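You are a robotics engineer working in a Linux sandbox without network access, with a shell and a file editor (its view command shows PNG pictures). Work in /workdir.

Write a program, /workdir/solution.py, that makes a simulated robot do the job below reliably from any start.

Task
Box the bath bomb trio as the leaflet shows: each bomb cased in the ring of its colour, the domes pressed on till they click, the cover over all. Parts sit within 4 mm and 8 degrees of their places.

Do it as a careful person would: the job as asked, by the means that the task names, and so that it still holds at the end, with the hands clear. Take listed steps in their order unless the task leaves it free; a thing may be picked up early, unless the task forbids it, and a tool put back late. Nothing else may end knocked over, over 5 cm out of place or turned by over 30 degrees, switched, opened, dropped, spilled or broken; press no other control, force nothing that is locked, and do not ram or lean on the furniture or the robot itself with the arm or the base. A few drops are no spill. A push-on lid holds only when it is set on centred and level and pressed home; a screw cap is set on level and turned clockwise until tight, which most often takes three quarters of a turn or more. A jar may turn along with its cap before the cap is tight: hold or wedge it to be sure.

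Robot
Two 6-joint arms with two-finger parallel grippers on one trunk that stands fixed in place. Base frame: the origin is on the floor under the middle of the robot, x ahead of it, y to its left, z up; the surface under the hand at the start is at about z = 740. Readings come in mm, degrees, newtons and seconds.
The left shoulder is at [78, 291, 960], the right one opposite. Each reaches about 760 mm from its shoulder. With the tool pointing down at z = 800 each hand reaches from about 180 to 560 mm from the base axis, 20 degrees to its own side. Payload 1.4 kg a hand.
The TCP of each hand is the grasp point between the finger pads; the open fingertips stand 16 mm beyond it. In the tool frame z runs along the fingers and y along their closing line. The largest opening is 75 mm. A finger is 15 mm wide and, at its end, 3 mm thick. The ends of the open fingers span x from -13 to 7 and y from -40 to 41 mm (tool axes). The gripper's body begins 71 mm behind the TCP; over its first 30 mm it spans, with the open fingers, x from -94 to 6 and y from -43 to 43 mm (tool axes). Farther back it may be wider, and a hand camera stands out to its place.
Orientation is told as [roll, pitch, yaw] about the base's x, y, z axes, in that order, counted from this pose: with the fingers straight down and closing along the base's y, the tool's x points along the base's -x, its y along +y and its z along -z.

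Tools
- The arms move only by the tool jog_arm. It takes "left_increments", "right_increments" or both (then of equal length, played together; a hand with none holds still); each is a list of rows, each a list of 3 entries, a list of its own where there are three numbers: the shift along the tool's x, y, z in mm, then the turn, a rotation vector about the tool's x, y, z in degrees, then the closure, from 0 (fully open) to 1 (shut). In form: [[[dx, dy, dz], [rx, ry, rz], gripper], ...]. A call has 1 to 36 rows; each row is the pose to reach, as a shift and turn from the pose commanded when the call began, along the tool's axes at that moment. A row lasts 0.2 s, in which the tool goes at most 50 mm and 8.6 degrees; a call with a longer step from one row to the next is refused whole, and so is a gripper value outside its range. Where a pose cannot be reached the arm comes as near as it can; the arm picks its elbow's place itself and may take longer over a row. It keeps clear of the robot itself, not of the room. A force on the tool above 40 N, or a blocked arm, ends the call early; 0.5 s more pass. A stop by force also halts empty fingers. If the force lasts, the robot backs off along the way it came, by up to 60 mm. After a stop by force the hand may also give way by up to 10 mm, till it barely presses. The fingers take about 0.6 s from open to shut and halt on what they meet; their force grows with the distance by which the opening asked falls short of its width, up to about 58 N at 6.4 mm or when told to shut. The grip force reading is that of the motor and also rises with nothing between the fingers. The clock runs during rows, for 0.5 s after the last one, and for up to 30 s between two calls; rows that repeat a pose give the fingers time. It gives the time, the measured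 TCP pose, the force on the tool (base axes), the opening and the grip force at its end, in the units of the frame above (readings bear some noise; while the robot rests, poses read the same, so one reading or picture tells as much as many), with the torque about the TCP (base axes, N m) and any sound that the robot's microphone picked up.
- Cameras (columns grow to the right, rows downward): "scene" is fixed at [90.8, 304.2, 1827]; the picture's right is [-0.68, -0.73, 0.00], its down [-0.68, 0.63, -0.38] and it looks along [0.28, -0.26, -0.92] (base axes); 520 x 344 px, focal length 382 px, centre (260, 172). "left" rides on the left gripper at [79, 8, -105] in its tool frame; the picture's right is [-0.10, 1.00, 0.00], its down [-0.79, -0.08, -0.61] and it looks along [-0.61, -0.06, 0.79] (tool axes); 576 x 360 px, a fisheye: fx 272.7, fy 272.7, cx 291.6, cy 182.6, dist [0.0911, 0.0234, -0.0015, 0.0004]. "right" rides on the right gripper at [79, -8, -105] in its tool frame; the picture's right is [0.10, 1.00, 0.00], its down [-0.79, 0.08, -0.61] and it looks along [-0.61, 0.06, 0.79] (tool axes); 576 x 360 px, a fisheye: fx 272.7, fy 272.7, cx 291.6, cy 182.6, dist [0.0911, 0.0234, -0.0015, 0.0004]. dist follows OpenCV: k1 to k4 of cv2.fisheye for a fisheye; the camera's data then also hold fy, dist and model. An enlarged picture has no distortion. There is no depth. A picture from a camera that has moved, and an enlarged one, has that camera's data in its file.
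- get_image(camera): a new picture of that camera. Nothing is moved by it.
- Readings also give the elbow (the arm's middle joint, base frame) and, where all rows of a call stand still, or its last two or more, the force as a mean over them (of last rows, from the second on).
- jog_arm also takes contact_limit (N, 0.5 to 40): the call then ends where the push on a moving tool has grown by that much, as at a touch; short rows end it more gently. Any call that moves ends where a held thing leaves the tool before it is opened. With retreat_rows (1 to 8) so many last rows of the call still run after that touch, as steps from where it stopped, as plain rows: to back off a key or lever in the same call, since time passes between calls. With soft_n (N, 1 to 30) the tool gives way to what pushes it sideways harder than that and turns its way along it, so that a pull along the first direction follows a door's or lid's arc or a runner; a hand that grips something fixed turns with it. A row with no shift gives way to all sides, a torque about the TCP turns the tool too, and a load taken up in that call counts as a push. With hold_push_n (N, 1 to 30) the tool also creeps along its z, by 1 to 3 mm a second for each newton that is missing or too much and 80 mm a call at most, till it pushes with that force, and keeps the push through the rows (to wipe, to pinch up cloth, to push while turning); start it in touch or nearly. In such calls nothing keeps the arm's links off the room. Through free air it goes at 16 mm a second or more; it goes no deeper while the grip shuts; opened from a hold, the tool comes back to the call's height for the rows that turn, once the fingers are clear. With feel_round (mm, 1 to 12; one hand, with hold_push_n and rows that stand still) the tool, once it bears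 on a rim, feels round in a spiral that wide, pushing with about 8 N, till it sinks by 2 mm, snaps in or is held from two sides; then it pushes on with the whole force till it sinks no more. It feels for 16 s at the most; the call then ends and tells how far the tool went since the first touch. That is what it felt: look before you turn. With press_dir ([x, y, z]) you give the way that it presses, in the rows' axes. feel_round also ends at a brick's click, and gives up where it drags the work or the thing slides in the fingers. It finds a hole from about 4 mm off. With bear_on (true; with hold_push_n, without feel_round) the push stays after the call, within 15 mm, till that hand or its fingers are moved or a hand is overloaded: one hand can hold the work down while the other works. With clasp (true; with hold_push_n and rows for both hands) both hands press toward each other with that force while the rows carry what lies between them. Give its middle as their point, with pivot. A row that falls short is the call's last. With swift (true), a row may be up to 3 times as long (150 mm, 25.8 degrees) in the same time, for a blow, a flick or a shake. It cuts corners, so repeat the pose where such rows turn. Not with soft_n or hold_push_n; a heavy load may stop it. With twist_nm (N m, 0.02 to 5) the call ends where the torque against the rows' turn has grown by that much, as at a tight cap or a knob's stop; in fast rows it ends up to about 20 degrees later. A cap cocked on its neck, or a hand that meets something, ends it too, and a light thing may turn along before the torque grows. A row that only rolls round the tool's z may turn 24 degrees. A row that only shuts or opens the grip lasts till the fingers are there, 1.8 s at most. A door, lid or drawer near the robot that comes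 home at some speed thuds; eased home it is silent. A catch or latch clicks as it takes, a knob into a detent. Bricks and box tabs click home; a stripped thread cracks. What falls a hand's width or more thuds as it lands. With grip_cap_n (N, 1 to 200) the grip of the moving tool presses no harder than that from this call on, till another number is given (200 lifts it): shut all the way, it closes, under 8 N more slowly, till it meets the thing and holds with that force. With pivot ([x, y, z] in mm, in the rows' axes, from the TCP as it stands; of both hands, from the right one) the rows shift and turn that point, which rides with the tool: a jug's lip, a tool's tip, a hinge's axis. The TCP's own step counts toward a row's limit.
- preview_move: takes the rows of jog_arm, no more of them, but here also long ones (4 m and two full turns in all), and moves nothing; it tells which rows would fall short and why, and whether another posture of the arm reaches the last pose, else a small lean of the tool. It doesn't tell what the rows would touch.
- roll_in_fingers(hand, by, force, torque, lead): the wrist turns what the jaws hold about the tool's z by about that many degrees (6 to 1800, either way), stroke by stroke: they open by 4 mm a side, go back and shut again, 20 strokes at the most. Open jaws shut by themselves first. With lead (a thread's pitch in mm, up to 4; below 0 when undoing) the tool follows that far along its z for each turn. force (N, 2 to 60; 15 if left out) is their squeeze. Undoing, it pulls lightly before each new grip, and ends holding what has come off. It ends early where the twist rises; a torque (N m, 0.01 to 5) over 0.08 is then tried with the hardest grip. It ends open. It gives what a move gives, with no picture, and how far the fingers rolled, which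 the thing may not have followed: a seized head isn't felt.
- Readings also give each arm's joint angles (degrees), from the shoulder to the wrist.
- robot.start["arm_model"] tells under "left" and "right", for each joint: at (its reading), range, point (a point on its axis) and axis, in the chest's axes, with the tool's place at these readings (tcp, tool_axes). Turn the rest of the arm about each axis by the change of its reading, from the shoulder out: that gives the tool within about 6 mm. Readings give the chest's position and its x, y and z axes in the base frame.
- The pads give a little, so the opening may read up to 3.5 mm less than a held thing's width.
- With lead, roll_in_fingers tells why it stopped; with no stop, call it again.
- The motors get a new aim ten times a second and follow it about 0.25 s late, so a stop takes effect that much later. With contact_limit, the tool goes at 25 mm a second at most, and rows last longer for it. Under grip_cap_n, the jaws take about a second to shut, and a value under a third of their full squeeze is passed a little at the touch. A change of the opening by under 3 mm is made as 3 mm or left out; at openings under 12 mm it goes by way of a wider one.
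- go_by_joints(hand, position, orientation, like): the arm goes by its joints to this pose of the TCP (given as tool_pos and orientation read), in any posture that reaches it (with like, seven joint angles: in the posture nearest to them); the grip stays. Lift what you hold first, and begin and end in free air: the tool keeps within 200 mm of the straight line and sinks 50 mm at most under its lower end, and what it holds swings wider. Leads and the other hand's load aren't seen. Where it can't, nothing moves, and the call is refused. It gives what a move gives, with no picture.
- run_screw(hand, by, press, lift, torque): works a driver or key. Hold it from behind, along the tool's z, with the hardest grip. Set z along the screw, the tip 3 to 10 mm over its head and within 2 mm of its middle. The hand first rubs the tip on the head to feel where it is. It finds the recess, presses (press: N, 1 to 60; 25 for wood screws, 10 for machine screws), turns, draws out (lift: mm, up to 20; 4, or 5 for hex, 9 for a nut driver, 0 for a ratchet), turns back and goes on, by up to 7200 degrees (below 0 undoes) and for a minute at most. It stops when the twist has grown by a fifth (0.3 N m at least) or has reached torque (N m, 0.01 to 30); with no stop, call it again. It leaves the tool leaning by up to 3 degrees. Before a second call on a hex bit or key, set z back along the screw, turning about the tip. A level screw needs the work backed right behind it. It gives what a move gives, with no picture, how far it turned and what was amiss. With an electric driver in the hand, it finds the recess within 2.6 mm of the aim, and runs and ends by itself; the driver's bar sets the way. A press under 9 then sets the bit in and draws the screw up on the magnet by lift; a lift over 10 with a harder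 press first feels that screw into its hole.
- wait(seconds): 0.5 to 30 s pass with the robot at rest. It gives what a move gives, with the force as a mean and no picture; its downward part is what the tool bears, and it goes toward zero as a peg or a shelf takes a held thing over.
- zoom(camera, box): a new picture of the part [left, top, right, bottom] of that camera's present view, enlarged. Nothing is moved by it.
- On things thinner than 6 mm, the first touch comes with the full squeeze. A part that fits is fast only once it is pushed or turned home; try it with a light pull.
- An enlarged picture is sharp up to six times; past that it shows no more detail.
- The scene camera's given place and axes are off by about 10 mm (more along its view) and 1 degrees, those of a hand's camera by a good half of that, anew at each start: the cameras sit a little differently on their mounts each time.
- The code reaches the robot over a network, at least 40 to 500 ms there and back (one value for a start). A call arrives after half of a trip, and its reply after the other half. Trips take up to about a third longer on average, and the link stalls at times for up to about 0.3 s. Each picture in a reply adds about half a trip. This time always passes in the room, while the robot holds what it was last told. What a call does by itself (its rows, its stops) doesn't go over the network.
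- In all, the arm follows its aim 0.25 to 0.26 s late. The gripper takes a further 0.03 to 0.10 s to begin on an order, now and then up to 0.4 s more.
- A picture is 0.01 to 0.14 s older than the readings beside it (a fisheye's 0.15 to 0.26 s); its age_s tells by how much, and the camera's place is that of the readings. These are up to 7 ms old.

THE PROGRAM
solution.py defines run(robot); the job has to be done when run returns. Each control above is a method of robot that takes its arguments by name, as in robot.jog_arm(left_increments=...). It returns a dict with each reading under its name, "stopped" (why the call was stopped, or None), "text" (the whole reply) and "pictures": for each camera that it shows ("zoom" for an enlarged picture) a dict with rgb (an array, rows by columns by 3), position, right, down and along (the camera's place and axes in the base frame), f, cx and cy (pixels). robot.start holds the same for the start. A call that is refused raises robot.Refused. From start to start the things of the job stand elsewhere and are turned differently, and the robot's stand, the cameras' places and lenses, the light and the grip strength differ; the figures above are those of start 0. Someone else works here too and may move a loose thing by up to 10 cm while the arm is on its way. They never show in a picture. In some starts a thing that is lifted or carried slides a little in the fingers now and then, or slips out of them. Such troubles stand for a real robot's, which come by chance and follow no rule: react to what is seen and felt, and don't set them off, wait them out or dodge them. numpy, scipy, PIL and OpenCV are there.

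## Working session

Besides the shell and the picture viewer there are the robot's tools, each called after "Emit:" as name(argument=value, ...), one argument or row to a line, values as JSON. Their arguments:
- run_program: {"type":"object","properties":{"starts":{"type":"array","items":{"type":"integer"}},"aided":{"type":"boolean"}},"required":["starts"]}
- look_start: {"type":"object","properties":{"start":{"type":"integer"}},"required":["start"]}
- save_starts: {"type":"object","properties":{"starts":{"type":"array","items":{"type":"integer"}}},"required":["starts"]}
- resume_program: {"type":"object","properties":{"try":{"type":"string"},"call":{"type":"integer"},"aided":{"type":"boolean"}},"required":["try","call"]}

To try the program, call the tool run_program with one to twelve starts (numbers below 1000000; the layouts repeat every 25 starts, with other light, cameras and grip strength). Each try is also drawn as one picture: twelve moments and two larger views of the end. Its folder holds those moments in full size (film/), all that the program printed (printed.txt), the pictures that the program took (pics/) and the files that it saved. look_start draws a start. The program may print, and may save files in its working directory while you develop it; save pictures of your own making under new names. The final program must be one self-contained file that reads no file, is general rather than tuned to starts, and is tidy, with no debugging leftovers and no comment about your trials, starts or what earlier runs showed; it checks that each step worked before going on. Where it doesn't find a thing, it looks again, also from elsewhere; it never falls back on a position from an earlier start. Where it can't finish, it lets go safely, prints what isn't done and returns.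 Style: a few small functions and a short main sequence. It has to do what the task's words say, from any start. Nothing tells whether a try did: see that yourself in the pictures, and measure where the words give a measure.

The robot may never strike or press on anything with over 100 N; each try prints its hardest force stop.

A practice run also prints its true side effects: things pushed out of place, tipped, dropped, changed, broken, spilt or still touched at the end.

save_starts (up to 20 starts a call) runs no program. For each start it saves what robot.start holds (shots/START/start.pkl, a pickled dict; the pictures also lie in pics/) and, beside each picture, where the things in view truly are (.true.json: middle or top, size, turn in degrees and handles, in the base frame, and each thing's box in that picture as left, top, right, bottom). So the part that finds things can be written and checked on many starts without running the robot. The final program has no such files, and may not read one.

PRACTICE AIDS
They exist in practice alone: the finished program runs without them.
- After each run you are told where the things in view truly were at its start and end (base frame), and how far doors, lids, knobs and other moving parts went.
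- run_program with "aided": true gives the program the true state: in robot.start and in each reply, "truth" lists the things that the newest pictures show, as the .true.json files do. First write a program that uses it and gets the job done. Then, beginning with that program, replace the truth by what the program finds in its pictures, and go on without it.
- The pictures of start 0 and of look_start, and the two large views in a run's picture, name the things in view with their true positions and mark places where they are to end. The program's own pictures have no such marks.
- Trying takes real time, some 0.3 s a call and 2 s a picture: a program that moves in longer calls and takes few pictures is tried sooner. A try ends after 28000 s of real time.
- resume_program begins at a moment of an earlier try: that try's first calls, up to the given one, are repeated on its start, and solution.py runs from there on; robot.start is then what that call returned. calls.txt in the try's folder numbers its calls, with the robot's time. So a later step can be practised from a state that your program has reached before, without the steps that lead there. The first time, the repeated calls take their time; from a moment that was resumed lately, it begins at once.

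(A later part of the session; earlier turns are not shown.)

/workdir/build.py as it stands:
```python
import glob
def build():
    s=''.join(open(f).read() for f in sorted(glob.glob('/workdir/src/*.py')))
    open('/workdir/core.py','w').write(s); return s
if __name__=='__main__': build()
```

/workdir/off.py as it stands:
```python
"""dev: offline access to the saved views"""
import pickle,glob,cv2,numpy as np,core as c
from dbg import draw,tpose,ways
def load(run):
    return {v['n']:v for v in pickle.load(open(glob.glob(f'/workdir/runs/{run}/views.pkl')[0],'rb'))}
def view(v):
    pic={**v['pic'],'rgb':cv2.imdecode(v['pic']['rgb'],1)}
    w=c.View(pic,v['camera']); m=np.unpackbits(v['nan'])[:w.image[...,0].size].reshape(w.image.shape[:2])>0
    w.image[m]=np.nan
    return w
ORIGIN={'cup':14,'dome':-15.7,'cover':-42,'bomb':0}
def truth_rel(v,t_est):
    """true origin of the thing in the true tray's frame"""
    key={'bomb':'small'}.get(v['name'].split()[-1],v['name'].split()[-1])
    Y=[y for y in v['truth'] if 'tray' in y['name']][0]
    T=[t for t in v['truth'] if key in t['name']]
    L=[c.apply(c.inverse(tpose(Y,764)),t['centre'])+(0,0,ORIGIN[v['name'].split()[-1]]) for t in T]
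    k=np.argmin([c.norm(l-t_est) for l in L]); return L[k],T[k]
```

```bash
cd /workdir && cat src/e_job.py
```

```text
# ---------------------------------------------------------------- what is where

PARK = (250, 450, 1000, 0)    # x, y, z and lean of the left hand; the right one mirrors it
LOOKOUTS = [(260, 400, 990, -3), (420, 420, 990, 6), (400, 140, 990, 6), (260, 130, 990, -3), (500, 420, 980, 22),
            (340, 270, 980, 0), (330, 540, 960, 0), (480, 160, 970, 22), (240, 280, 970, -8)]


class Scene:
    """What the hands' cameras have found out about the tray and the things."""

    def __init__(self, robot):
        self.arms = [Arm(robot, name) for name in SIDE]
        self.tray = self.sighting = None    # where the tray stands, and how the last look showed it
        self.loose = []
        self.boxed = {}    # by name and ring, with their places in the tray's frame
        self.mat = np.zeros(TABLE.shape[:2])
        self.chance = np.random.default_rng(0)

    def in_tray(self, tray):
        return [Thing(thing.name, tray @ thing.place) for thing in self.boxed.values()]

    def things(self):
        return self.loose + self.in_tray(self.tray)

    def on_tray(self, place):
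        return (abs((inverse(self.tray) @ place)[:2, 3]) < (109, 41)).all()

    def is_known(self, thing, view):
        """Whether another thing of its kind is already noted where the view shows it."""
        sight = thing.place[:3, 3] - view.eye
        ways = [other.place[:3, 3] - thing.place[:3, 3] for other in self.things()
                if other is not thing and other.name == thing.name]
        return any(norm(np.cross(way, sight / norm(sight))) < 20 and norm(way) < 50 for way in ways)

    def forget(self, thing):
        self.loose = [other for other in self.loose if other is not thing]

    def travel(self, arm, tool, load=None):
        """Go to a pose, high enough over the things on the way."""
        start = arm.tool
        points = np.concatenate([[(*start[:2, 3], TRAY_TOP)], *(thing.body for thing in self.things())])
        way = cKDTree(np.linspace(start[:2, 3], tool[:2, 3], 40))
        hang = 20 if load is None else start[2, 3] - load.body[:, 2].min()
        level = points[way.query(points[:, :2])[0] < 110 + (load is not None) * 30, 2].max() + hang + 22
        if norm(start[:2, 3] - tool[:2, 3]) > 25 or norm(twist(inverse(start) @ tool)[3:]) > 10:
            arm.rise(max(level - start[2, 3], 0))
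            arm.move(raised(tool, max(level - tool[2, 3], 0)), 180 if load is None else 120)
        arm.move(tool)

    def use(self, arm):
        """Get the other arm out of this one's way."""
        for other in self.arms:
            if other is not arm:
                self.go(other, *PARK)

    def go(self, arm, x, y, z, lean):
        tool = pose((x, y * arm.side, z)) @ spin("y", 180 - lean)
        if norm(arm.tool[:3, 3] - tool[:3, 3]) > 40:
            self.travel(arm, tool)

    def tour(self, near):
        """Bring the hands to their lookouts one by one; with a place, to about there, the nearest first."""
        stops = [(arm, lookout) for part in (LOOKOUTS[:4], LOOKOUTS[4:]) for arm in self.arms for lookout in part]
        if near is not None:
            stops = [(arm, lookout + self.chance.uniform((0, -25, -40, 0), (25, 25, 0, 0))) for arm, lookout in stops]
            stops.sort(key=lambda stop: norm(near[:2, 3] - (stop[1][0] + 30, stop[1][1] * stop[0].side)))
        for arm, lookout in stops:
            self.use(arm)
            self.go(arm, *lookout)
            yield arm

    def read_tray(self, arm, guess, spread, things):
        """Fit the tray's outline to a close look, leaving out what these things hide."""
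        view, outline = arm.look(apply(guess, TRAY_BODY)), tray_outline
        for thing in things:
            if thing.name != "cover":
                view.hide(thing.body)
            elif norm(thing.place[:2, 3] - guess[:2, 3]) < 40:
                ribbon = np.uint8(tint(np.log(view.image), "ribbon", 0.2) > 0.2)
                view.image[cv2.dilate(ribbon, np.ones((7, 7))) > 0] = np.nan
                for rim in COVER_RIMS:
                    view.hide(apply(thing.place, rim))
                outline = veiled_tray_outline
        return locate(view, outline, guess, BOX, spread)

    def find_tray(self, arm):
        """The tray's pose, if this arm's camera shows it anywhere."""
        guess = spot_tray(arm.look())
        if guess is not None:
            score, seen = self.read_tray(arm, guess, 20, self.loose + self.in_tray(guess))
            if score > 0.7 and abs(seen[2, 3] - TRAY_TOP) < 70:
                return seen
        return None

    def correct(self, arm, seen, slack):
        """Correct an arm by a sighting of the tray. A tray that is off by more than the slack has been moved."""
        off = twist(inverse(self.tray) @ seen)
        if norm(off[:2]) > slack or abs(off[5]) > slack / 4:
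            self.tray = levelled(seen, TRAY_TOP)
        self.sighting = arm.calibrate(seen, self.tray)

    def see_tray(self, arm, part):
        """Measure the tray under a part. A low cover hides much of it; the last plain look then holds."""
        score, seen = self.read_tray(arm, self.tray, 9, [*self.things(), part])
        if score > (0.85 if part.name == "cover" else 0.6):
            self.correct(arm, seen, 15)
        elif part.name != "cover" or score < 0.5 and part.place[2, 3] > TRAY_TOP + 55:
            raise Trouble("the tray isn't seen where it was")
        return self.sighting

    def seek_tray(self):
        for arm in self.tour(self.tray):
            if (seen := self.find_tray(arm)) is not None:
                self.correct(arm, seen, 20)
                break

    def calibrate(self, arm):
        """Find the camera's mount and the tray, then the arm's errors by views of the tray from several sides."""
        self.use(arm)
        views, seen = [], None
        for lookout in LOOKOUTS:
            self.go(arm, *lookout)
            views.append(arm.look())
            if len(views) == 4:
                arm.find_mount(views)
            if len(views) >= 4 and (seen := self.find_tray(arm)) is not None:
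                break
        else:
            raise Trouble("the tray isn't found")
        if self.tray is None:
            self.tray = levelled(seen, TRAY_TOP)
        arm.calibrate(seen, self.tray)
        for back, height, swing in ((70, 230, 0), (70, 140, -25), (30, 110, 0), (90, 170, 25)):
            place = pose(self.tray[:3, 3], (0, 0, arm.bearing(self.tray))) @ pose((-back, 0, height), (0, 0, swing))
            arm.move(min((place @ leaning(lean) for lean in range(10, 35, 5)), key=arm.strain))
            if (seen := self.find_tray(arm)) is not None:
                self.correct(arm, seen, 45)

    def scan(self, arm, tray_too):
        """Note the things that the hand's camera shows and that aren't known yet."""
        view = arm.look()
        radius = 1.3 * (view.eye[2] - MAT)
        self.mat = np.fmax(self.mat, tint(view.from_above(MAT), "mat") * (norm(TABLE - view.eye[:2]) < radius))
        for guesses in (*spot_bombs(view), *spot_covers(view), *spot_cases(view)):
            point = guesses[0].place[:3, 3]
            if (norm(point[:2] - view.eye[:2]) < radius and (tray_too or not self.on_tray(guesses[0].place))
                    and all(norm(thing.place[:2, 3] - point[:2]) > 30 for thing in self.loose)):
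                self.identify(arm, guesses)

    def identify(self, arm, guesses):
        """Take a close look at something, and note it as what fits it well. A ring looks much like a cup."""
        view = arm.look(np.concatenate([thing.body for thing in guesses]))
        fits = [(*locate(view, thing.kind.outline, thing.place, thing.kind.freedom, 24), thing) for thing in guesses]
        score, place, thing = max(fits, key=lambda found: found[0])
        thing.place = place
        least = 0.78 if thing.name == "cover" or thing.name == "cup" and self.on_tray(place) else 0.6
        if score > least and -25 < place[2, 3] - thing.kind.rest - MAT < 45 and not self.is_known(thing, view):
            self.loose.append(thing)

    def survey(self, wanted, near):
        """Look round till all the wanted things are known."""
        tour = self.tour(near)
        while Counter(wanted) - Counter(thing.name for thing in self.loose) and (arm := next(tour, None)):
            self.scan(arm, near is not None)

    def measure(self, arm, thing, spread, held=False):
        """Take a thing's place from a close look; one that isn't there is forgotten."""
        kind = thing.kind
        squash = (1, kind.squash if held and arm.opening < kind.widths[0] - 0.6 else 1, 1)
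        hidden = (TRAY_TOP + 16 * (kind.freedom is BALL)) * self.on_tray(thing.place) - thing.place[2, 3]

        def outline(eye):
            return [(curve[curve[:, 0, 2] > hidden] * squash, colour) for curve, colour in kind.outline(eye)]

        view = arm.look(apply(thing.place, kind.body + np.sign(kind.body) * (spread + 4)))
        score, place = locate(view, outline, thing.place, kind.freedom, spread)
        if held and 0.25 < score < 0.63:    # too faint to tell more than the grip does
            return
        if score < 0.45:
            thing.missed += 1
            if thing.missed > 2 or not self.on_tray(thing.place):
                self.forget(thing)
            raise Trouble(f"the {thing.name} isn't seen where it should be")
        thing.place, thing.missed = place, 0
        if self.is_known(thing, view):
            self.forget(thing)
            raise Trouble(f"that {thing.name} is another one")

    def free_places(self, name):
        """Places on the bare mat where a thing of this kind could be set down."""
        kind = KINDS[name]
        room = distance_transform_edt(self.mat > 0.5) * 2
        others = cKDTree(np.concatenate([apply(self.tray, TRAY_BODY), *(thing.body for thing in self.things())])[:, :2])
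        for x, y in TABLE[::20, ::20][room[::20, ::20] > 42]:
            for yaw in range(0, 180, 30) if kind.freedom is BOX else (0,):
                place = pose((x, y, MAT + kind.rest), (0, 0, yaw))
                points = apply(place, kind.body)[:, :2]
                if (map_coordinates(room, (points - TABLE[0, 0]).T / 2, order=0).min() > 10
                        and others.query(points)[0].min() > 25):
                    yield place


# ---------------------------------------------------------------- the job

STEPS = [(name.format(ring), ring) for name in ("cup", "{} bomb", "dome") for ring in RINGS] + [("cover", "purple")]
TRIES = 8    # at each step


@dataclass
class Stance:
    """A way to hold a thing at a place."""
    cost: float
    arm: Arm
    place: np.ndarray    # the thing's pose, turned as the hand needs it
    hold: np.ndarray     # the tool's pose in the thing's frame
    width: float


@dataclass
class Load:
    """A thing in the fingers."""
    thing: Thing
    held: np.ndarray     # its pose in the tool's frame
    stance: Stance       # how and where it was taken


class Job(Scene):
    """The steps of the boxing."""

    def __init__(self, robot):
        super().__init__(robot)
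        self.load = None
        self.last = None          # where the hands last worked
        self.tries = Counter()    # of each step
        self.failures = 0         # in a row

    def open_steps(self):
        return [step for step in STEPS if step not in self.boxed]

    def clicked(self):
        """Whether the dome in work has been heard to click."""
        return sum(arm.clicks for arm in self.arms) > sum(name == "dome" for name, _ in self.boxed)

    def stances(self, name, place):
        """The best stance at a place for each arm, turn of the grip and lean of the hand."""
        kind, best = KINDS[name], {}
        bodies = [thing.body for thing in self.things() if norm(thing.place[:2, 3] - place[:2, 3]) > 15]
        seated = self.on_tray(place)
        others = cKDTree(np.concatenate([apply(self.tray, TRAY_BODY - (0, 0, 30 * seated)), *bodies]))
        for arm, turn, lean in product(self.arms, kind.widths, range(-20, 60, 5)):
            hold = pose((0, 0, kind.pinch), (0, 0, turn)) @ leaning(lean)
            hand = hand_points(min(kind.widths[turn] + 16, 75))
            yaws = (heading(place[:, 0]) + np.array([0, 180]) if kind.freedom is BOX
                    else arm.bearing(place) + np.arange(-75, 76, 15))
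            for yaw in yaws:
                swing = (yaw + turn - arm.bearing(place) + 180) % 360 - 180
                tool = turned(place, yaw) @ hold
                clear = abs(swing) < 100 and apply(tool, CAMERA)[:, 2].min() > MAT + 5
                if clear and (cost := max(arm.strain(tool), arm.strain(raised(tool, 60)))) < np.inf:
                    gap = others.query(apply(tool, hand))[0].min()
                    cost += ((lean - 15) / 12) ** 2 + (swing / 60) ** 2 + (max(18 - gap, 0) / 4) ** 2 + turn / 90
                    cost += (name == "cover") * (max(lean - 20, 0) / 10) ** 2 + self.failures * self.chance.uniform(0, 3)
                    cost *= 1.6 if seated else 1
                    key = arm, turn, lean * (kind.freedom is not BALL)
                    if key not in best or cost < best[key].cost:
                        best[key] = Stance(cost, arm, turned(place, yaw), hold, kind.widths[turn])
        return best

    @staticmethod
    def best_pair(picks, drops):
        """The cost and the stances of the best way to take a thing at one place and set it at another."""
        return min([(0.6 * picks[key].cost + drops[key].cost, picks[key], drops[key]) for key in picks if key in drops],
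                   key=lambda pair: pair[0], default=(np.inf, None, None))

    def plan(self, thing, drops):
        """How to take a thing and where to set it: at its goal, or at a place from which that is easier."""
        picks = self.stances(thing.name, thing.place)
        cost, pick, drop = self.best_pair(picks, drops)
        direct = True
        if cost > min([stance.cost for stance in drops.values()], default=np.inf) + 5:
            for place in self.free_places(thing.name):
                between = self.stances(thing.name, place)
                first, second = self.best_pair(picks, between), self.best_pair(between, drops)
                if (total := 0.4 * first[0] + second[0] + 2 + norm(place[:3, 3] - thing.place[:3, 3]) / 300) < cost:
                    cost, pick, drop, direct = total, first[1], first[2], False
        if pick is None:
            self.forget(thing)
            raise Trouble(f"no hand can bring the {thing.name} to its place")
        return pick, drop, direct

    def hover(self, thing, stance=None):
        """Bring the open hand over a thing and measure it."""
        stances = [stance] if stance else self.stances(thing.name, thing.place).values()
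        if not stances:
            raise Trouble(f"no hand reaches the {thing.name}")
        stance = min(stances, key=lambda stance: stance.cost)
        thing.place = self.last = stance.place
        self.use(stance.arm)
        self.travel(stance.arm, raised(thing.place @ stance.hold, 60))
        self.measure(stance.arm, thing, 24)
        return stance

    def take(self, thing, stance):
        """Home in on a thing, grip it and lift it."""
        arm, hold = self.hover(thing, stance).arm, stance.hold
        arm.move(raised(thing.place @ hold, 22))
        self.measure(arm, thing, 9)
        arm.grip(stance.width + 16)
        slack = 1.3 if thing.name == "dome" else 2
        arm.settle(PINCH, raised(thing.place @ hold @ PINCH, 22), slack=2, turn=2)
        arm.move(thing.place @ hold, 50)
        for _ in range(3):
            self.measure(arm, thing, 5)
            if not arm.settle(PINCH, thing.place @ hold @ PINCH, slack=slack, turn=2):
                break
        if norm(arm.miss(arm.q, PINCH, thing.place @ hold @ PINCH)[:3]) > slack + 3.5:
            raise Trouble(f"the hand doesn't get to the {thing.name}")
        self.forget(thing)
        stance.place = thing.place
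        self.load = Load(thing, inverse(arm.tool) @ thing.place, stance)
        self.load.held[1, 3] = 0    # the fingers centre it
        arm.grip(0)
        arm.rise(30, 60)
        self.check_load()

    def check_load(self):
        """See that the thing is still in the fingers, and how it lies there."""
        thing, arm = self.load.thing, self.load.stance.arm
        if abs(arm.opening - self.load.stance.width) > 9:
            raise Trouble(f"the {thing.name} isn't in the fingers")
        thing.place = arm.tool @ self.load.held
        self.measure(arm, thing, 9, held=True)
        self.load.held = inverse(arm.tool) @ thing.place

    def let_go(self):
        thing, arm = self.load.thing, self.load.stance.arm
        thing.place, self.load = arm.tool @ self.load.held, None
        self.loose.append(thing)
        arm.grip(arm.opening + 15)
        arm.rise(40, 60)
        arm.grip(75)

    def set_down(self, place):
        """Put the load down and open the fingers."""
        arm, tool = self.load.stance.arm, place @ inverse(self.load.held)
        self.travel(arm, raised(tool, 25), self.load.thing)
        arm.move(raised(tool, -4), 40)
        self.let_go()

    def sight(self, seat):
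        """Look at the load and at the tray; gives where the seat is."""
        self.check_load()
        return self.see_tray(self.load.stance.arm, self.load.thing) @ seat

    def over_cup(self, arm, seat, ring):
        """The seat, shifted as its cup stands: that has some play in its ring."""
        middle, height = self.see_tray(arm, self.load.thing) @ pose((RINGS[ring], 0, 0)), KINDS["cup"].seat
        view, reaches = arm.look(apply(middle, lathed((33, 0), (28, height)))), (3, 2, 1.5, 1, 1)
        middle = fit(view, ring_outline, middle, (3, 3, 3, *[0.01] * 3), reaches)[1]
        score, cup = fit(view, cup_outline, raised(middle, height), (3, 3, *[0.01] * 4), reaches)
        if score < 0.3:
            if self.load.thing.name != "dome":
                del self.boxed["cup", ring]
                self.loose.append(Thing("cup", cup))
            raise Trouble("the cup isn't seen in its ring")
        return pose((inverse(middle) @ cup)[:3, 3] * (1, 1, 0)) @ seat

    def enter(self, seat):
        """Line the load up just over its seat and dip it in. Tells whether it went in."""
        arm, load, kind = self.load.stance.arm, self.load, self.load.thing.kind
        for _ in range(4):
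            entry = raised(self.sight(seat), kind.entry)
            if not arm.settle(load.held, entry, 4, turn=0.3 if kind.freedom is BOX else 5):
                break
        return arm.sink(load.held, entry, min(4, kind.entry - kind.release))

    def put(self, stance, ring):
        """Bring the load over its seat, line it up by sight, lower it and let go."""
        arm, load, kind = stance.arm, self.load, self.load.thing.kind
        seat = inverse(self.tray) @ stance.place
        self.travel(arm, raised(stance.place @ inverse(load.held), kind.stops[0]), load.thing)
        if load.thing.name not in ("cup", "cover") and not self.clicked():
            seat = self.over_cup(arm, seat, ring)
        for height in kind.stops[1:]:
            arm.move(raised(self.sight(seat) @ inverse(load.held), height), 60)
        outward = inverse(self.tray)[:3, :3] @ spin("z", arm.bearing(stance.place))[:3, 0]
        if not any(self.enter(pose(shift * outward) @ seat) for shift in (0, -1, 1)):
            raise Trouble(f"the {load.thing.name} doesn't go in")
        if kind.entry - kind.release > 4:
            arm.move(raised(self.sight(seat) @ inverse(load.held), kind.release), 25)
        self.let_go()

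    def bring(self, thing, seat, ring):
        """Carry a thing to its seat, by way of a place on the mat if need be. Gives the arm that put it there."""
        for _ in range(3):
            pick, drop, direct = self.plan(thing, self.stances(thing.name, self.tray @ seat))
            self.take(thing, pick)
            if thing.kind.freedom is BALL:
                self.load.held[:3, :3] = drop.hold[:3, :3].T
            if direct:
                self.put(drop, ring)
                return drop.arm
            self.set_down(drop.place)
        raise Trouble(f"the {thing.name} doesn't get nearer to its place")

    def sits(self, arm, thing, seat):
        """Whether a look shows the thing level in its seat."""
        self.measure(arm, thing, 12)
        in_hand = inverse(arm.tool) @ thing.place
        place = inverse(self.see_tray(arm, thing)) @ arm.tool @ in_hand
        thing.place = self.tray @ place
        off = norm(place[:3, 3] - seat[:3, 3])
        return off < 8 if thing.kind.freedom is BALL else off < 3 and tilt(place) < 5

    def press_home(self, dome):
        """Press on a dome's top with the fingertips till it clicks. Gives the arm that did."""
        stance = self.hover(dome)
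        arm, top = stance.arm, stance.place @ stance.hold
        top[:3, 3] = dome.place[:3, 3] + (0, 0, 30.5)
        arm.grip(20)
        arm.move(raised(top @ inverse(TIPS), 6), 60)
        arm.settle(TIPS, top, 4, 1.0)
        arm.sink(TIPS, top, 0.5)
        arm.press(top)
        arm.rise(30, 60)
        arm.grip(75)
        return arm

    def box(self, name, ring):
        """Get a thing into its seat, and see that it sits there. One that is there already is only looked at."""
        seat = pose((RINGS[ring], 0, KINDS[name].seat))
        self.survey([name for name, _ in self.open_steps()], self.last)
        ways = {thing: norm(thing.place[:3, 3] - (self.tray @ seat)[:3, 3]) for thing in self.loose if thing.name == name}
        if not ways:
            raise Trouble(f"no {name} is found")
        thing = min(ways, key=ways.get)
        there = ways[thing] < 12 and self.failures % 4 < 3 and self.sits(self.hover(thing).arm, thing, seat)
        if not there and not self.sits(self.bring(thing, seat, ring), thing, seat):
            raise Trouble(f"the {name} doesn't sit right")
        if name == "dome" and not self.clicked() and not (self.sits(self.press_home(thing), thing, seat) and self.clicked()):
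            raise Trouble("the dome isn't home")
        self.forget(thing)
        self.boxed[name, ring] = Thing(name, seat)

    def recover(self):
        """After a trouble: put back what is still held, and bring the hands up."""
        for _ in range(2):
            with suppress(Trouble):
                if self.load:
                    arm, self.last = self.load.stance.arm, self.load.stance.arm.tool
                    arm.grip(0)
                    if arm.opening > 12:
                        self.set_down(self.load.stance.place)
        self.load = None
        for arm in self.arms:
            with suppress(Trouble):
                arm.grip(min(arm.opening + 15, 75))
                arm.rise(max(860 - arm.tool[2, 3], 0))
                arm.grip(75)

    def attempt(self, name, ring):
        """One go at a step. Tells whether it is worth going on."""
        self.tries[name, ring] += 1
        try:
            if self.failures:
                self.seek_tray()
            self.box(name, ring)
            self.failures = 0
        except (Trouble, ValueError, cv2.error) as trouble:
            print(f"{name}, {ring} ring: {trouble}")
            self.failures += 1
            self.recover()
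            return self.tries[name, ring] < TRIES
        return True


def run(robot):
    job = Job(robot)
    try:
        for arm in job.arms:
            job.calibrate(arm)
        while job.open_steps() and job.attempt(*job.open_steps()[0]):
            pass
        job.use(None)
    except Trouble as trouble:
        print(f"Stopped: {trouble}")
    if job.open_steps():
        print("Not done:", ", ".join(f"{name} ({ring} ring)" for name, ring in job.open_steps()))
```

```bash
cd /workdir && python3 build.py && cp core.py solution.py && cp core.py old/core_fallback1.py && cat spy.py && cat dropper.py && cat summ.py && cat dev_solution.py
```

```text
"""dev: logs what core does, with the truth beside it where the run is aided"""
import sys,time,pickle,functools,traceback
from dbg import *
S=dict(n=0,t=0,truth=[],all={},views=[],job=None)
def log(*a):
    if a==('',): return
    with open('log.txt','a') as f: print('%4d'%S['t'],*a,file=f)
class Rob:
    def __init__(s,r): s.r=r; s.start=r.start; s.Refused=r.Refused; s.calls=0; s.note(r.start)
    def note(s,r):
        S['t']=r.get('time',S['t'])
        if r.get('pictures'): S['truth']=r.get('truth',[])
        if r.get('heard'): log('   HEARD',r['heard'])
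        if r.get('stopped'): log('   STOPPED',r['stopped'])
        for l in str(r.get('text','')).split('\n'):
            if not any(l.startswith(k) for k in ('time','left_','right_','chest','heard')) and l.strip() and 'times; it' not in l and l[:25] not in S['all']: S['all'][l[:25]]=1; log('   TEXT',l[:200])
    def __getattr__(s,n):
        def f(**k):
            s.calls+=1
            try: r=getattr(s.r,n)(**k)
            except s.Refused as e: log('   REFUSED',n,e); raise
            s.note(r); return r
        return f
def fmt(P,yaw=False): return '(%.1f %.1f %.1f|%.1f %.1f%s)'%(*P[:3,3],*(P[:2,2]*57.3),'|%.1f'%c.heading(P[:,0]) if yaw else '')
def true_near(name,p):
    key={'bomb':'small'}.get(name.split()[-1],name.split()[-1]); T=[t for t in S['truth'] if key in t['name']]
    if not T: return ''
    t=min(T,key=lambda t:c.norm(np.array(t['centre'][:2])-p[:2])); o='T%s t%d'%(tuple(int(x) for x in t['centre']),t['tilt'])
    if key in('tray','cover'): o+=' y%d'%t['yaw']
    Y=[y for y in S['truth'] if 'tray' in y['name']]
    if Y and key!='tray':
        l=c.apply(c.inverse(tpose(Y[0],764)),t['centre'])
        if abs(l[0])<120 and abs(l[1])<50: o+=' rel(%.1f %.1f)'%(l[0],l[1])
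    return o
_locate=c.locate
def locate(view,outline,guess,freedom,spread):
    g,P=_locate(view,outline,guess,freedom,spread); fr=sys._getframe(1)
    while fr.f_code.co_name.startswith('<'): fr=fr.f_back
    who=fr.f_code.co_name; name=(fr.f_locals['thing'].name if who=='measure' else None) or {c.tray_outline:'tray',c.veiled_tray_outline:'tray'}.get(outline) or [k for k,v in c.KINDS.items() if v.outline is outline][0]
    S['n']+=1; tag=who[:4]+'_'+name.replace(' ','')
    cv2.imwrite('d%03d_%s.jpg'%(S['n'],tag),draw(view,outline(c.apply(c.inverse(P),view.eye)),P,col=(0,0,255) if name=='cover' else (255,0,255))[::-1,::-1,::-1])
    arm=fr.f_locals.get('arm'); S['views'].append(dict(n=S['n'],who=who,name=name,pic={**view.lens,'rgb':cv2.imencode('.png',view.lens['rgb'])[1]},nan=np.packbits(np.isnan(view.image[...,0])),camera=view.camera,guess=guess,spread=spread,P=P,g=g,tool=arm.tool,open=arm.opening,held=fr.f_locals.get('held'),truth=S['truth']))
    d=c.twist(c.inverse(guess)@P)
    log('   %3d'%S['n'],tag,'%.2f'%g,fmt(P,name in('tray','cover')),'d(%.1f %.1f %.1f)'%tuple(d[:3]),('op%.1f'%arm.opening if fr.f_locals.get('held') else ''),true_near(name,P[:3,3]))
    return g,P
c.locate=locate
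def wrap(cls,name,before=None,after=None):
    f=getattr(cls,name)
    def g(self,*a,**k):
        if before: log(before(self,*a,**k))
        r=f(self,*a,**k)
        if after: log(after(self,r,*a,**k))
        return r
    setattr(cls,name,g)
def st(s): return '%s r%d lean%d swing%d c%.1f w%d'%(s.arm.name[0],c.norm(s.place[:2,3]-s.arm.shoulder[:2,3]),np.degrees(np.arccos(-s.hold[2,2]))+.5,(c.heading(-(s.place@s.hold)[:,0])-s.arm.bearing(s.place)+180)%360-180,s.cost,s.width)
wrap(c.Job,'box',before=lambda j,n,r:'BOX %s %s call %d cpu %d drag %s'%(n,r,j.arms[0].robot.calls,time.process_time(),[a.drag[:,[1,3,4]].T.round(1).tolist() for a in j.arms]))
wrap(c.Job,'plan',after=lambda j,r,*a:' PLAN %s -> %s %s'%(st(r[0]),st(r[1]),'' if r[2] else 'RELAY %s'%fmt(r[1].place,1)))
wrap(c.Job,'sits',after=lambda j,r,a,t,s:' SEAT %s %s %s'%(t.name,fmt(c.inverse(s)@c.inverse(j.tray)@t.place,t.name=='cover'),r))
wrap(c.Job,'recover',before=lambda j:' TROUBLE %s'%(sys.exc_info()[1],))
wrap(c.Scene,'calibrate',after=lambda j,r,a:' CALIB %s %s'%(a.name,a.errors.round(1)))
wrap(c.Scene,'survey',after=lambda j,r,*a:' LOOSE %s'%' '.join(t.name[:3]+str(t.place[:2,3].round().astype(int)) for t in j.loose) if S.pop('scanned',0) else '')
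_scan=c.Scene.scan
def scan(*a): S['scanned']=1; _scan(*a)
c.Scene.scan=scan
c.TRIES=3
wrap(c.Arm,'sink',before=lambda a,h,g,d:'  over %s'%a.miss(a.q,h,g).round(1),after=lambda a,r,h,g,d:'  sunk %s %s'%(a.miss(a.q,h,g).round(1),r))
wrap(c.Job,'let_go',before=lambda j:'  release at %s'%(fmt(c.inverse(j.tray)@j.load.stance.arm.tool@j.load.held)))
wrap(c.Arm,'press',before=lambda a,g:S.update(clicks=a.clicks) or '  press %s from %s q %s'%(a.name,a.miss(a.q,c.TIPS,g).round(1),a.q.round()),after=lambda a,r,g:'  PRESSED %s %s'%(a.clicks>S['clicks'],a.miss(a.q,c.TIPS,g).round(1)))
wrap(c.Job,'over_cup',after=lambda j,r,*a:'  cup at %s'%r[:2,3].round(1))
wrap(c.Job,'enter',after=lambda j,r,s:'  ENTER %s %s'%(j.load.thing.name,r))
_play=c.Arm.play
def play(a,aims):
    _play(a,aims); f=sys._getframe(1)
    if f.f_code.co_name=='press':
        R=c.spin('z',-a.bearing(a.tool))[:3,:3]; log('     f',f.f_locals['force'],'off',(R@a.miss(a.q,c.TIPS,f.f_locals['goal'])[:3]).round(1),'F',(R@a.reply[a.name+'_force']).round(1),'dq',(a.q-f.f_locals['q']).round(1))
    f=f.f_back
    f=f.f_back
    if f.f_code.co_name=='settle':
        L=f.f_locals; R=c.spin('z',-a.bearing(a.tool))[:3,:3]; log('     settle',(R@L['off'][:3]).round(1),L['off'][3].round(1),'step',L['step'][[1,3,4,5]].round(2),'got',(a.q-S['q'])[[1,3,4,5]].round(2),'e%.1f'%(a.q-S['q'])[2])
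_move=c.Arm.move
def move(a,tool,speed=180):
    g=a.within_reach(tool); q=a.q.copy()
    if a.joints_for(tool) is None or abs(a.joints_for(tool)-g).max()>.01: log('     LEANT',a.name[0],np.round(c.norm(c.twist(c.inverse(tool)@a.tool_at(g,a.errors))[3:])),sys._getframe(1).f_code.co_name)
    try: _move(a,tool,speed)
    finally:
        if g is not None and (abs(a.q-g).max()>1.5 or c.norm(a.tool[:3,3]-tool[:3,3])>10): log('     MOVE',a.name[0],'to',g.round(),'by',(g-q).round(1),'off',(a.q-g).round(1),(a.tool-tool)[:3,3].round())
c.Arm.move=move
_jog=c.Arm.jog
def jog(a,steps,**k):
    S['q']=a.q.copy(); _jog(a,steps,**k)
c.Arm.play=play; c.Arm.jog=jog
def run(robot):
    try: c.run(Rob(robot)); log('END cpu %d'%time.process_time())
    except BaseException: log('CRASH',traceback.format_exc()); raise
    finally: pickle.dump(S['views'],open('views.pkl','wb'))
"""dev: as spy, but lets things fall in mid carry, to practise the recovery"""
import spy,sys,numpy as np
from spy import c,log,S
c.TRIES=5
rng=np.random.default_rng(); done=set()
_travel=c.Scene.travel; _jog=c.Arm.jog
def travel(j,arm,tool,load=None):
    step=j.open_steps()[0] if load else None
    if load and step not in done and sys._getframe(1).f_code.co_name=='put':
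        done.add(step); S['drop']=True
    try: _travel(j,arm,tool,load)
    finally: S['drop']=False
def jog(a,steps,**k):
    if S.get('drop') and len(steps)>12 and np.linalg.norm(steps[-1][:2])>40:
        S['drop']=False; n=int(rng.uniform(.25,.85)*len(steps))
        rows=[[s[:3].tolist(),s[3:].tolist(),a.closure if i<n else 0.0] for i,s in enumerate(steps[:n+2])]
        a.read(a.call('jog_arm',**{a.name+'_increments':rows})); a.aim=None
        t=a.call('get_image',camera='scene')['truth']; 
        log(' DROP at',a.pinch.round(),[(x['name'].split()[-1],x['centre'],x['tilt']) for x in t if np.hypot(*(np.array(x['centre'][:2])-a.pinch[:2]))<130 and 'board' not in x['name']])
        raise c.Trouble('the held thing left the tool')
    _jog(a,steps,**k)
c.Scene.travel=travel; c.Arm.jog=jog
run=spy.run
"""python3 summ.py 023: one block for each try of a run"""
import sys,glob,re
for d in sorted(glob.glob(f'/workdir/runs/{sys.argv[1]}_*')):
    o=[]
    for l in open(d+'/log.txt'):
        t=l[:5].strip(); w=l[5:].split()
        if not w: continue
        if w[0]=='BOX': o.append('|'+(w[1][0] if w[2]!='bomb' else 'b')+('v' if w[1]=='cover' else ''))
        elif w[0]=='TROUBLE': o.append(f' [{t}: '+' '.join(w[1:])[:60]+'] ')
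        elif w[0]=='PLAN' and 'RELAY' in l: o.append('R')
        elif w[0]=='ENTER' and w[-1]=='False': o.append('x')
        elif w[0]=='PRESSED': o.append('+' if w[1]=='True' else '-')
        elif w[0] in('STOPPED','REFUSED','CRASH'): o.append(f' <{t}: '+' '.join(w)[:70]+'> ')
        elif w[0]=='HEARD' and w[1]!='snap': o.append(f' <{t}: {" ".join(w[1:])}> ')
        elif w[0]=='END': o.append(f' END {t}')
    print(d.split('/')[-1][4:],''.join(o))
import sys; sys.path.insert(0,'/workdir')
from spy import run
```

Emit:
run_program(
  starts=[54,56,59,64],
)

```text
start 54: the program ran to its end; ended at 893 s after 571 calls; force stops 0; side effects: none; picture: runs/034_start54/film.png
truly, at the start (base frame, mm): gift tray middle [380.0, 127.0, 755.0], turned -171.0 degrees; case cup middle [520.0, 254.0, 760.0], turned 17.0 degrees; small bath bomb middle [408.0, 539.0, 762.0], turned -9.0 degrees; case cup middle [273.0, 337.0, 760.0], turned 158.0 degrees; small bath bomb middle [339.0, 450.0, 768.0], turned 123.0 degrees; case cup middle [570.0, 506.0, 754.0], turned -93.0 degrees; small bath bomb middle [405.0, 248.0, 768.0], turned -136.0 degrees; ribboned cover middle [473.0, -276.0, 788.0], turned -88.0 degrees; case dome middle [316.0, -74.0, 762.0], turned -90.0 degrees; case dome middle [271.0, -154.0, 762.0], turned -170.0 degrees; case dome middle [284.0, -288.0, 762.0], turned 38.0 degrees; bath bomb board middle [380.0, 85.0, 747.0], turned -90.0 degrees; bath bomb leaflet middle [693.0, 20.0, 873.0], turned -82.0 degrees
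truly, at the end (base frame, mm): gift tray middle [377.0, 128.0, 755.0], turned -172.0 degrees; case cup middle [444.0, 138.0, 766.0], turned 0.0 degrees; small bath bomb middle [443.0, 137.0, 778.0], turned -67.0 degrees; case cup middle [377.0, 129.0, 766.0], turned 90.0 degrees; small bath bomb middle [376.0, 128.0, 778.0], turned 78.0 degrees; case cup middle [309.0, 118.0, 766.0], turned -139.0 degrees; small bath bomb middle [308.0, 118.0, 778.0], turned -154.0 degrees; ribboned cover middle [376.0, 128.0, 794.0], turned -172.0 degrees; case dome middle [444.0, 138.0, 790.0], turned -26.0 degrees; case dome middle [377.0, 129.0, 790.0], turned -117.0 degrees; case dome middle [309.0, 118.0, 790.0], turned 93.0 degrees

start 56: the program ran to its end; ended at 816 s after 584 calls; force stops 0; side effects: none; picture: runs/034_start56/film.png
truly, at the start (base frame, mm): gift tray middle [408.0, 19.0, 755.0], turned -90.0 degrees; case cup middle [294.0, -55.0, 760.0], turned -168.0 degrees; small bath bomb middle [314.0, 336.0, 768.0], turned -19.0 degrees; case cup middle [569.0, 392.0, 760.0], turned 171.0 degrees; small bath bomb middle [434.0, 333.0, 768.0], turned 77.0 degrees; case cup middle [319.0, 261.0, 760.0], turned -4.0 degrees; small bath bomb middle [338.0, 177.0, 768.0], turned 27.0 degrees; ribboned cover middle [502.0, -280.0, 788.0], turned -91.0 degrees; case dome middle [319.0, 29.0, 762.0], turned 3.0 degrees; case dome middle [307.0, -288.0, 762.0], turned -37.0 degrees; case dome middle [391.0, -364.0, 762.0], turned -91.0 degrees; bath bomb board middle [410.0, 6.0, 747.0], turned -91.0 degrees
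truly, at the end (base frame, mm): gift tray middle [406.0, 19.0, 755.0], turned -90.0 degrees; case cup middle [405.0, 87.0, 766.0], turned -148.0 degrees; small bath bomb middle [405.0, 86.0, 778.0], turned -105.0 degrees; case cup middle [405.0, -48.0, 766.0], turned 100.0 degrees; small bath bomb middle [405.0, 20.0, 778.0], turned 2.0 degrees; case cup middle [405.0, 19.0, 766.0], turned -21.0 degrees; small bath bomb middle [405.0, -48.0, 778.0], turned -9.0 degrees; ribboned cover middle [405.0, 20.0, 794.0], turned -90.0 degrees; case dome middle [405.0, 87.0, 790.0], turned 59.0 degrees; case dome middle [405.0, 19.0, 790.0], turned 79.0 degrees; case dome middle [405.0, -48.0, 790.0], turned -30.0 degrees

start 59: the program ran to its end; ended at 857 s after 591 calls; force stops 0; side effects: none; picture: runs/034_start59/film.png
truly, at the start (base frame, mm): gift tray middle [354.0, 126.0, 755.0], turned -173.0 degrees; case cup middle [536.0, 78.0, 760.0], turned -179.0 degrees; small bath bomb middle [332.0, 435.0, 768.0], turned -82.0 degrees; case cup middle [338.0, 327.0, 760.0], turned 136.0 degrees; small bath bomb middle [521.0, 490.0, 762.0], turned 61.0 degrees; case cup middle [502.0, 392.0, 760.0], turned 26.0 degrees; small bath bomb middle [373.0, 18.0, 768.0], turned -120.0 degrees; ribboned cover middle [523.0, -339.0, 788.0], turned 114.0 degrees; case dome middle [423.0, -147.0, 762.0], turned -5.0 degrees; case dome middle [398.0, -236.0, 762.0], turned -90.0 degrees; case dome middle [301.0, -338.0, 762.0], turned -12.0 degrees; bath bomb board middle [414.0, 44.0, 747.0], turned -90.0 degrees
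truly, at the end (base frame, mm): gift tray middle [353.0, 126.0, 755.0], turned -173.0 degrees; case cup middle [420.0, 135.0, 766.0], turned -179.0 degrees; small bath bomb middle [420.0, 135.0, 778.0], turned -133.0 degrees; case cup middle [353.0, 126.0, 766.0], turned 112.0 degrees; small bath bomb middle [353.0, 127.0, 778.0], turned 26.0 degrees; case cup middle [285.0, 118.0, 766.0], turned 6.0 degrees; small bath bomb middle [285.0, 117.0, 778.0], turned -132.0 degrees; ribboned cover middle [353.0, 125.0, 794.0], turned -173.0 degrees; case dome middle [420.0, 135.0, 790.0], turned 9.0 degrees; case dome middle [353.0, 126.0, 790.0], turned -45.0 degrees; case dome middle [285.0, 118.0, 790.0], turned 74.0 degrees

start 64: the program ran to its end; ended at 842 s after 595 calls; force stops 0; side effects: none; picture: runs/034_start64/film.png
truly, at the start (base frame, mm): gift tray middle [457.0, 58.0, 755.0], turned 35.0 degrees; case cup middle [521.0, 257.0, 760.0], turned 180.0 degrees; small bath bomb middle [466.0, 486.0, 762.0], turned 135.0 degrees; case cup middle [610.0, 501.0, 754.0], turned 19.0 degrees; small bath bomb middle [348.0, 357.0, 768.0], turned 27.0 degrees; case cup middle [627.0, 290.0, 757.0], turned 131.0 degrees; small bath bomb middle [380.0, 215.0, 768.0], turned -46.0 degrees; ribboned cover middle [553.0, -223.0, 788.0], turned 73.0 degrees; case dome middle [389.0, -97.0, 762.0], turned -109.0 degrees; case dome middle [343.0, -336.0, 762.0], turned 92.0 degrees; case dome middle [455.0, -380.0, 762.0], turned 175.0 degrees; bath bomb board middle [447.0, 35.0, 747.0], turned -91.0 degrees
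truly, at the end (base frame, mm): gift tray middle [456.0, 58.0, 755.0], turned 35.0 degrees; case cup middle [400.0, 19.0, 766.0], turned 147.0 degrees; small bath bomb middle [399.0, 18.0, 778.0], turned 113.0 degrees; case cup middle [510.0, 98.0, 766.0], turned 4.0 degrees; small bath bomb middle [454.0, 59.0, 778.0], turned 9.0 degrees; case cup middle [455.0, 58.0, 766.0], turned 130.0 degrees; small bath bomb middle [510.0, 99.0, 778.0], turned -27.0 degrees; ribboned cover middle [456.0, 58.0, 794.0], turned 35.0 degrees; case dome middle [400.0, 19.0, 790.0], turned -112.0 degrees; case dome middle [455.0, 58.0, 790.0], turned 144.0 degrees; case dome middle [510.0, 98.0, 790.0], turned -62.0 degrees
```

View /workdir/runs/034_start54/film.png

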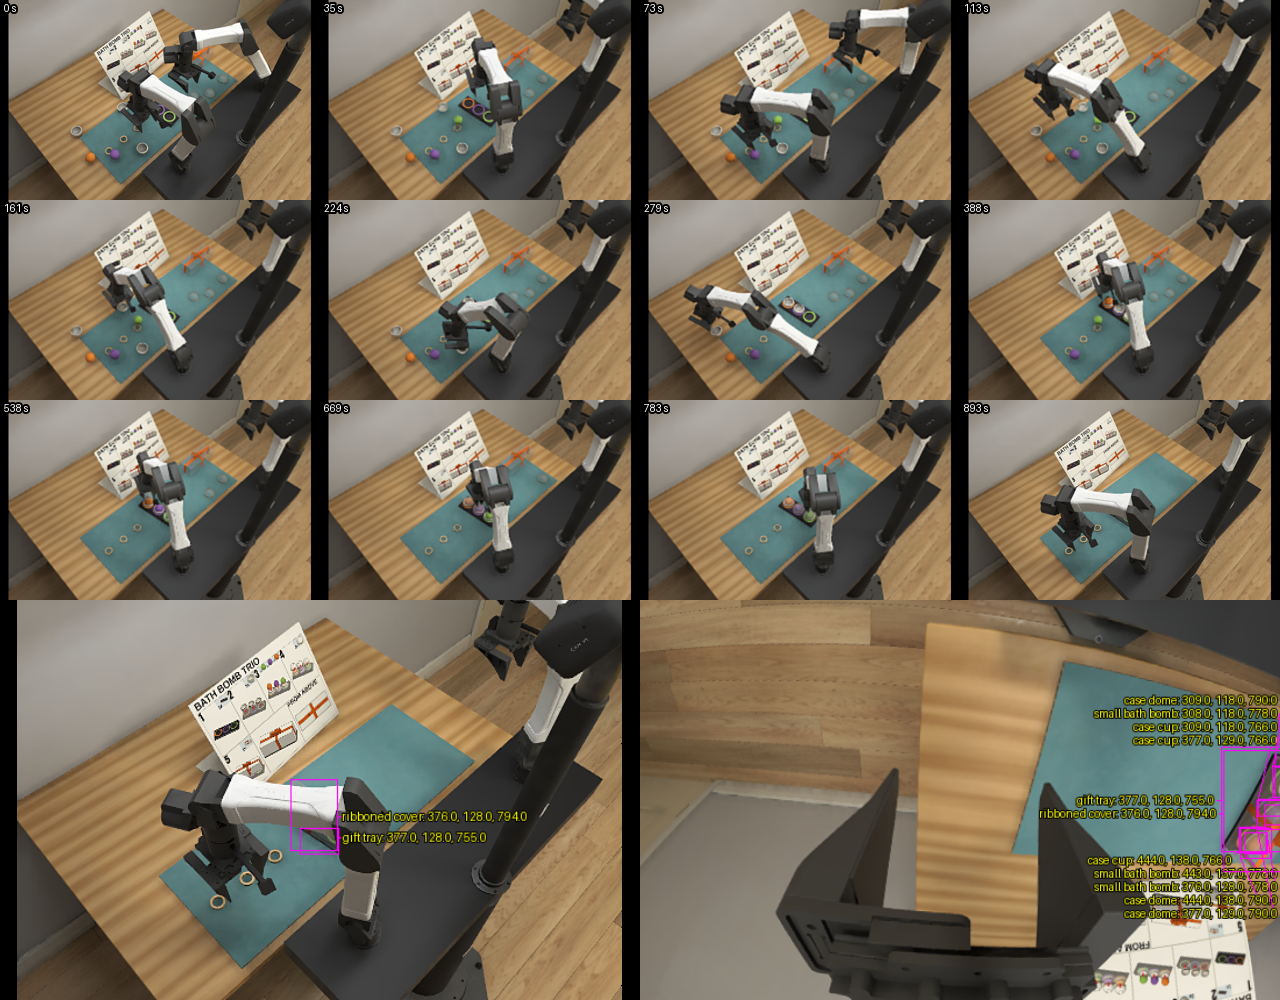

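```bash
cd /workdir && for d in runs/034_*; do echo $d; cat $d/printed.txt; ls $d $d/film | tr '\n' ' ' | cut -c1-600; echo; done
```

```text
runs/034_start54
runs/034_start54: calls.txt film film.png pics printed.txt solution.py  runs/034_start54/film: 00_0s.png 01_35s.png 02_73s.png 03_113s.png 04_161s.png 05_224s.png 06_279s.png 07_388s.png 08_538s.png 09_669s.png 10_783s.png 11_893s.png 

runs/034_start56
runs/034_start56: calls.txt film film.png pics printed.txt solution.py  runs/034_start56/film: 00_0s.png 01_44s.png 02_68s.png 03_112s.png 04_142s.png 05_201s.png 06_252s.png 07_350s.png 08_436s.png 09_598s.png 10_701s.png 11_816s.png 

runs/034_start59
runs/034_start59: calls.txt film film.png pics printed.txt solution.py  runs/034_start59/film: 00_0s.png 01_34s.png 02_62s.png 03_104s.png 04_155s.png 05_196s.png 06_274s.png 07_341s.png 08_481s.png 09_666s.png 10_742s.png 11_857s.png 

runs/034_start64
runs/034_start64: calls.txt film film.png pics printed.txt solution.py  runs/034_start64/film: 00_0s.png 01_38s.png 02_60s.png 03_100s.png 04_142s.png 05_211s.png 06_265s.png 07_373s.png 08_513s.png 09_670s.png 10_749s.png 11_842s.png 
```

```bash
cd /workdir && ls runs | wc -l && grep -l "" runs/*/log.txt | wc -l; grep -n -i "left the\|slip\|isn't in the fingers\|thud" runs/0[012]*/log.txt runs/03[012]*/log.txt runs/*/printed.txt | cut -c1-200 | head -40
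```

```text
87
46
runs/023_start12/log.txt:875:1642    STOPPED stopped in row 8 (left hand): the held thing left the tool; the commanded pose is now the measured one
runs/023_start12/log.txt:876:1642  TROUBLE stopped in row 8 (left hand): the held thing left the tool; the commanded pose is now the measured one
runs/023_start21/log.txt:326: 644    STOPPED stopped in row 4 (right hand): the held thing left the tool; the commanded pose is now the measured one
runs/023_start21/log.txt:327: 644  TROUBLE stopped in row 4 (right hand): the held thing left the tool; the commanded pose is now the measured one
runs/032_start45/log.txt:385:1002    STOPPED stopped in row 9 (right hand): the held thing left the tool; the commanded pose is now the measured one
runs/032_start45/log.txt:386:1002    TEXT stopped in row 9 (right hand): the held thing left the tool; the commanded pose is now the measured one
runs/032_start45/log.txt:387:1002  TROUBLE stopped in row 9 (right hand): the held thing left the tool; the commanded pose is now the measured one
runs/023_start12/printed.txt:10:cover, purple ring: stopped in row 8 (left hand): the held thing left the tool; the commanded pose is now the measured one
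runs/023_start21/printed.txt:1:dome, purple ring: stopped in row 4 (right hand): the held thing left the tool; the commanded pose is now the measured one
runs/032_start45/printed.txt:2:cover, purple ring: stopped in row 9 (right hand): the held thing left the tool; the commanded pose is now the measured one
runs/033_start26/printed.txt:1:cup, orange ring: the held thing left the tool
runs/033_start26/printed.txt:2:cup, purple ring: the held thing left the tool
runs/033_start26/printed.txt:3:cup, green ring: the held thing left the tool
runs/033_start26/printed.txt:4:orange bomb, orange ring: the held thing left the tool
runs/033_start26/printed.txt:5:purple bomb, purple ring: the held thing left the tool
runs/033_start26/printed.txt:6:green bomb, green ring: the held thing left the tool
runs/033_start26/printed.txt:7:dome, orange ring: the held thing left the tool
runs/033_start28/printed.txt:1:cup, orange ring: the held thing left the tool
runs/033_start28/printed.txt:2:cup, purple ring: the held thing left the tool
runs/033_start28/printed.txt:3:cup, green ring: the held thing left the tool
runs/033_start29/printed.txt:1:cup, orange ring: the held thing left the tool
runs/033_start29/printed.txt:2:cup, purple ring: the held thing left the tool
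runs/033_start29/printed.txt:3:cup, green ring: the held thing left the tool
runs/033_start29/printed.txt:4:orange bomb, orange ring: the held thing left the tool
runs/033_start29/printed.txt:5:purple bomb, purple ring: the held thing left the tool
runs/033_start31/printed.txt:1:cup, orange ring: the held thing left the tool
runs/033_start31/printed.txt:2:cup, purple ring: the held thing left the tool
```

```bash
cd /workdir && python3 summ.py 032 && python3 summ.py 033 && cat ed.py build.py && cat t48.py | head -40
```

```text
start27 |c|c|c|bR|b|b|d+|d [639: the dome isn't seen where it should be] |dx+|dxxx [900: the dome doesn't go in] |dR+|cvR [1182: the right hand can't reach there] |cv END 1284
start30 |c|cR|cR|b|bR|b|d+|d+|d+|cvR END 1019
start32 |c|c|cR|b|b|b|d+|d+|d+|cv END 900
start35 |c|cR|c|b|b|b|d+|d+|d+|cvR END 1008
start45 |cR [178: the cup isn't seen where it should be] |c|c|c|b|b|b|d+|d+|d+|cv <1002: STOPPED stopped in row 9 (right hand): the held thing left the tool; t>  [1002: stopped in row 9 (right hand): the held thing left the tool;] |cv END 1138
start47 |c|cR|cR|b|bR|b|d+|d [851: the dome isn't seen where it should be] |d+|d+|cv END 1159
start49 |c|c|c|b|b|b|d+|dR+|d <1048: STOPPED stopped in row 3 (left hand): the arm was blocked (hand on som>  <1051: STOPPED stopped in row 6 (left hand): the arm was blocked (hand on som> +|cvR END 1202
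start26 |c <186: thud>  [186: the held thing left the tool] |c|c [330: the held thing left the tool] |c|c [476: the held thing left the tool] |c|b [606: the held thing left the tool] |b|b [677: the held thing left the tool] |b|b [819: the held thing left the tool] |b|d [894: the held thing left the tool] |dR [1016: the cup isn't seen in its ring] |d [1070: the dome isn't seen where it should be] |d [1150: the cup isn't seen in its ring] |d [1219: the cup isn't seen in its ring]  END 1255
start28 |c [193: the held thing left the tool] |c|c [269: the held thing left the tool] |c|c [392: the held thing left the tool] |c [644: no cup is found] |c [903: no cup is found] |c [1163: no cup is found] |c [1418: no cup is found]  END 1429
start29 |c [169: the held thing left the tool] |c|c [275: the held thing left the tool] |c|c [392: the held thing left the tool] |c|b [494: the held thing left the tool] |b|b [607: the held thing left the tool]  <613: thud> |b [773: no purple bomb is found] |b [922: no purple bomb is found] |b [1071: no purple bomb is found] |b [1230: no purple bomb is found]  END 1240
start31 |c [160: the held thing left the tool] |cR|c [320: the held thing left the tool] |cxxx [748: the cup doesn't go in] |cxxx [1188: the cup doesn't go in] |cxxx [1673: the cup doesn't go in] |cR [1747: the cup isn't seen where it should be]  END 1762
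def sub(path, old, new, count=1):
    path={'a':'src/a_geom.py','b':'src/b_view.py','c':'src/c_things.py','d':'src/d_arm.py','e':'src/e_job.py'}.get(path,path)
    s=open('/workdir/'+path).read(); assert s.count(old)>=1, (path, old); open('/workdir/'+path,'w').write(s.replace(old,new,count))
import glob
def build():
    s=''.join(open(f).read() for f in sorted(glob.glob('/workdir/src/*.py')))
    open('/workdir/core.py','w').write(s); return s
if __name__=='__main__': build()
from off import *
import sys,time,glob
def askew(w,kind,P,tilt=30,spread=9):
    return max((c.locate(w,kind.outline,c.pose(P[:3,3],way),kind.freedom,spread) for way in c.circle(tilt,count=6)[:,0]),key=lambda f:f[0])
V=load('033_start28'); t=time.time(); k=0
for n,v in V.items() if isinstance(V,dict) else enumerate(V):
    if v and v['who']=='identify' and v['name'] in('cup','dome') and .25<v['g']<.78 and n<260:
        w=view(v); g,P=askew(w,c.KINDS[v['name']],v['P']); k+=1
        if g>.6: print(n,v['name'],round(v['g'],2),'->',round(g,2),P[:3,3].round(),round(c.tilt(P)))
print(k,(time.time()-t)/k)
```

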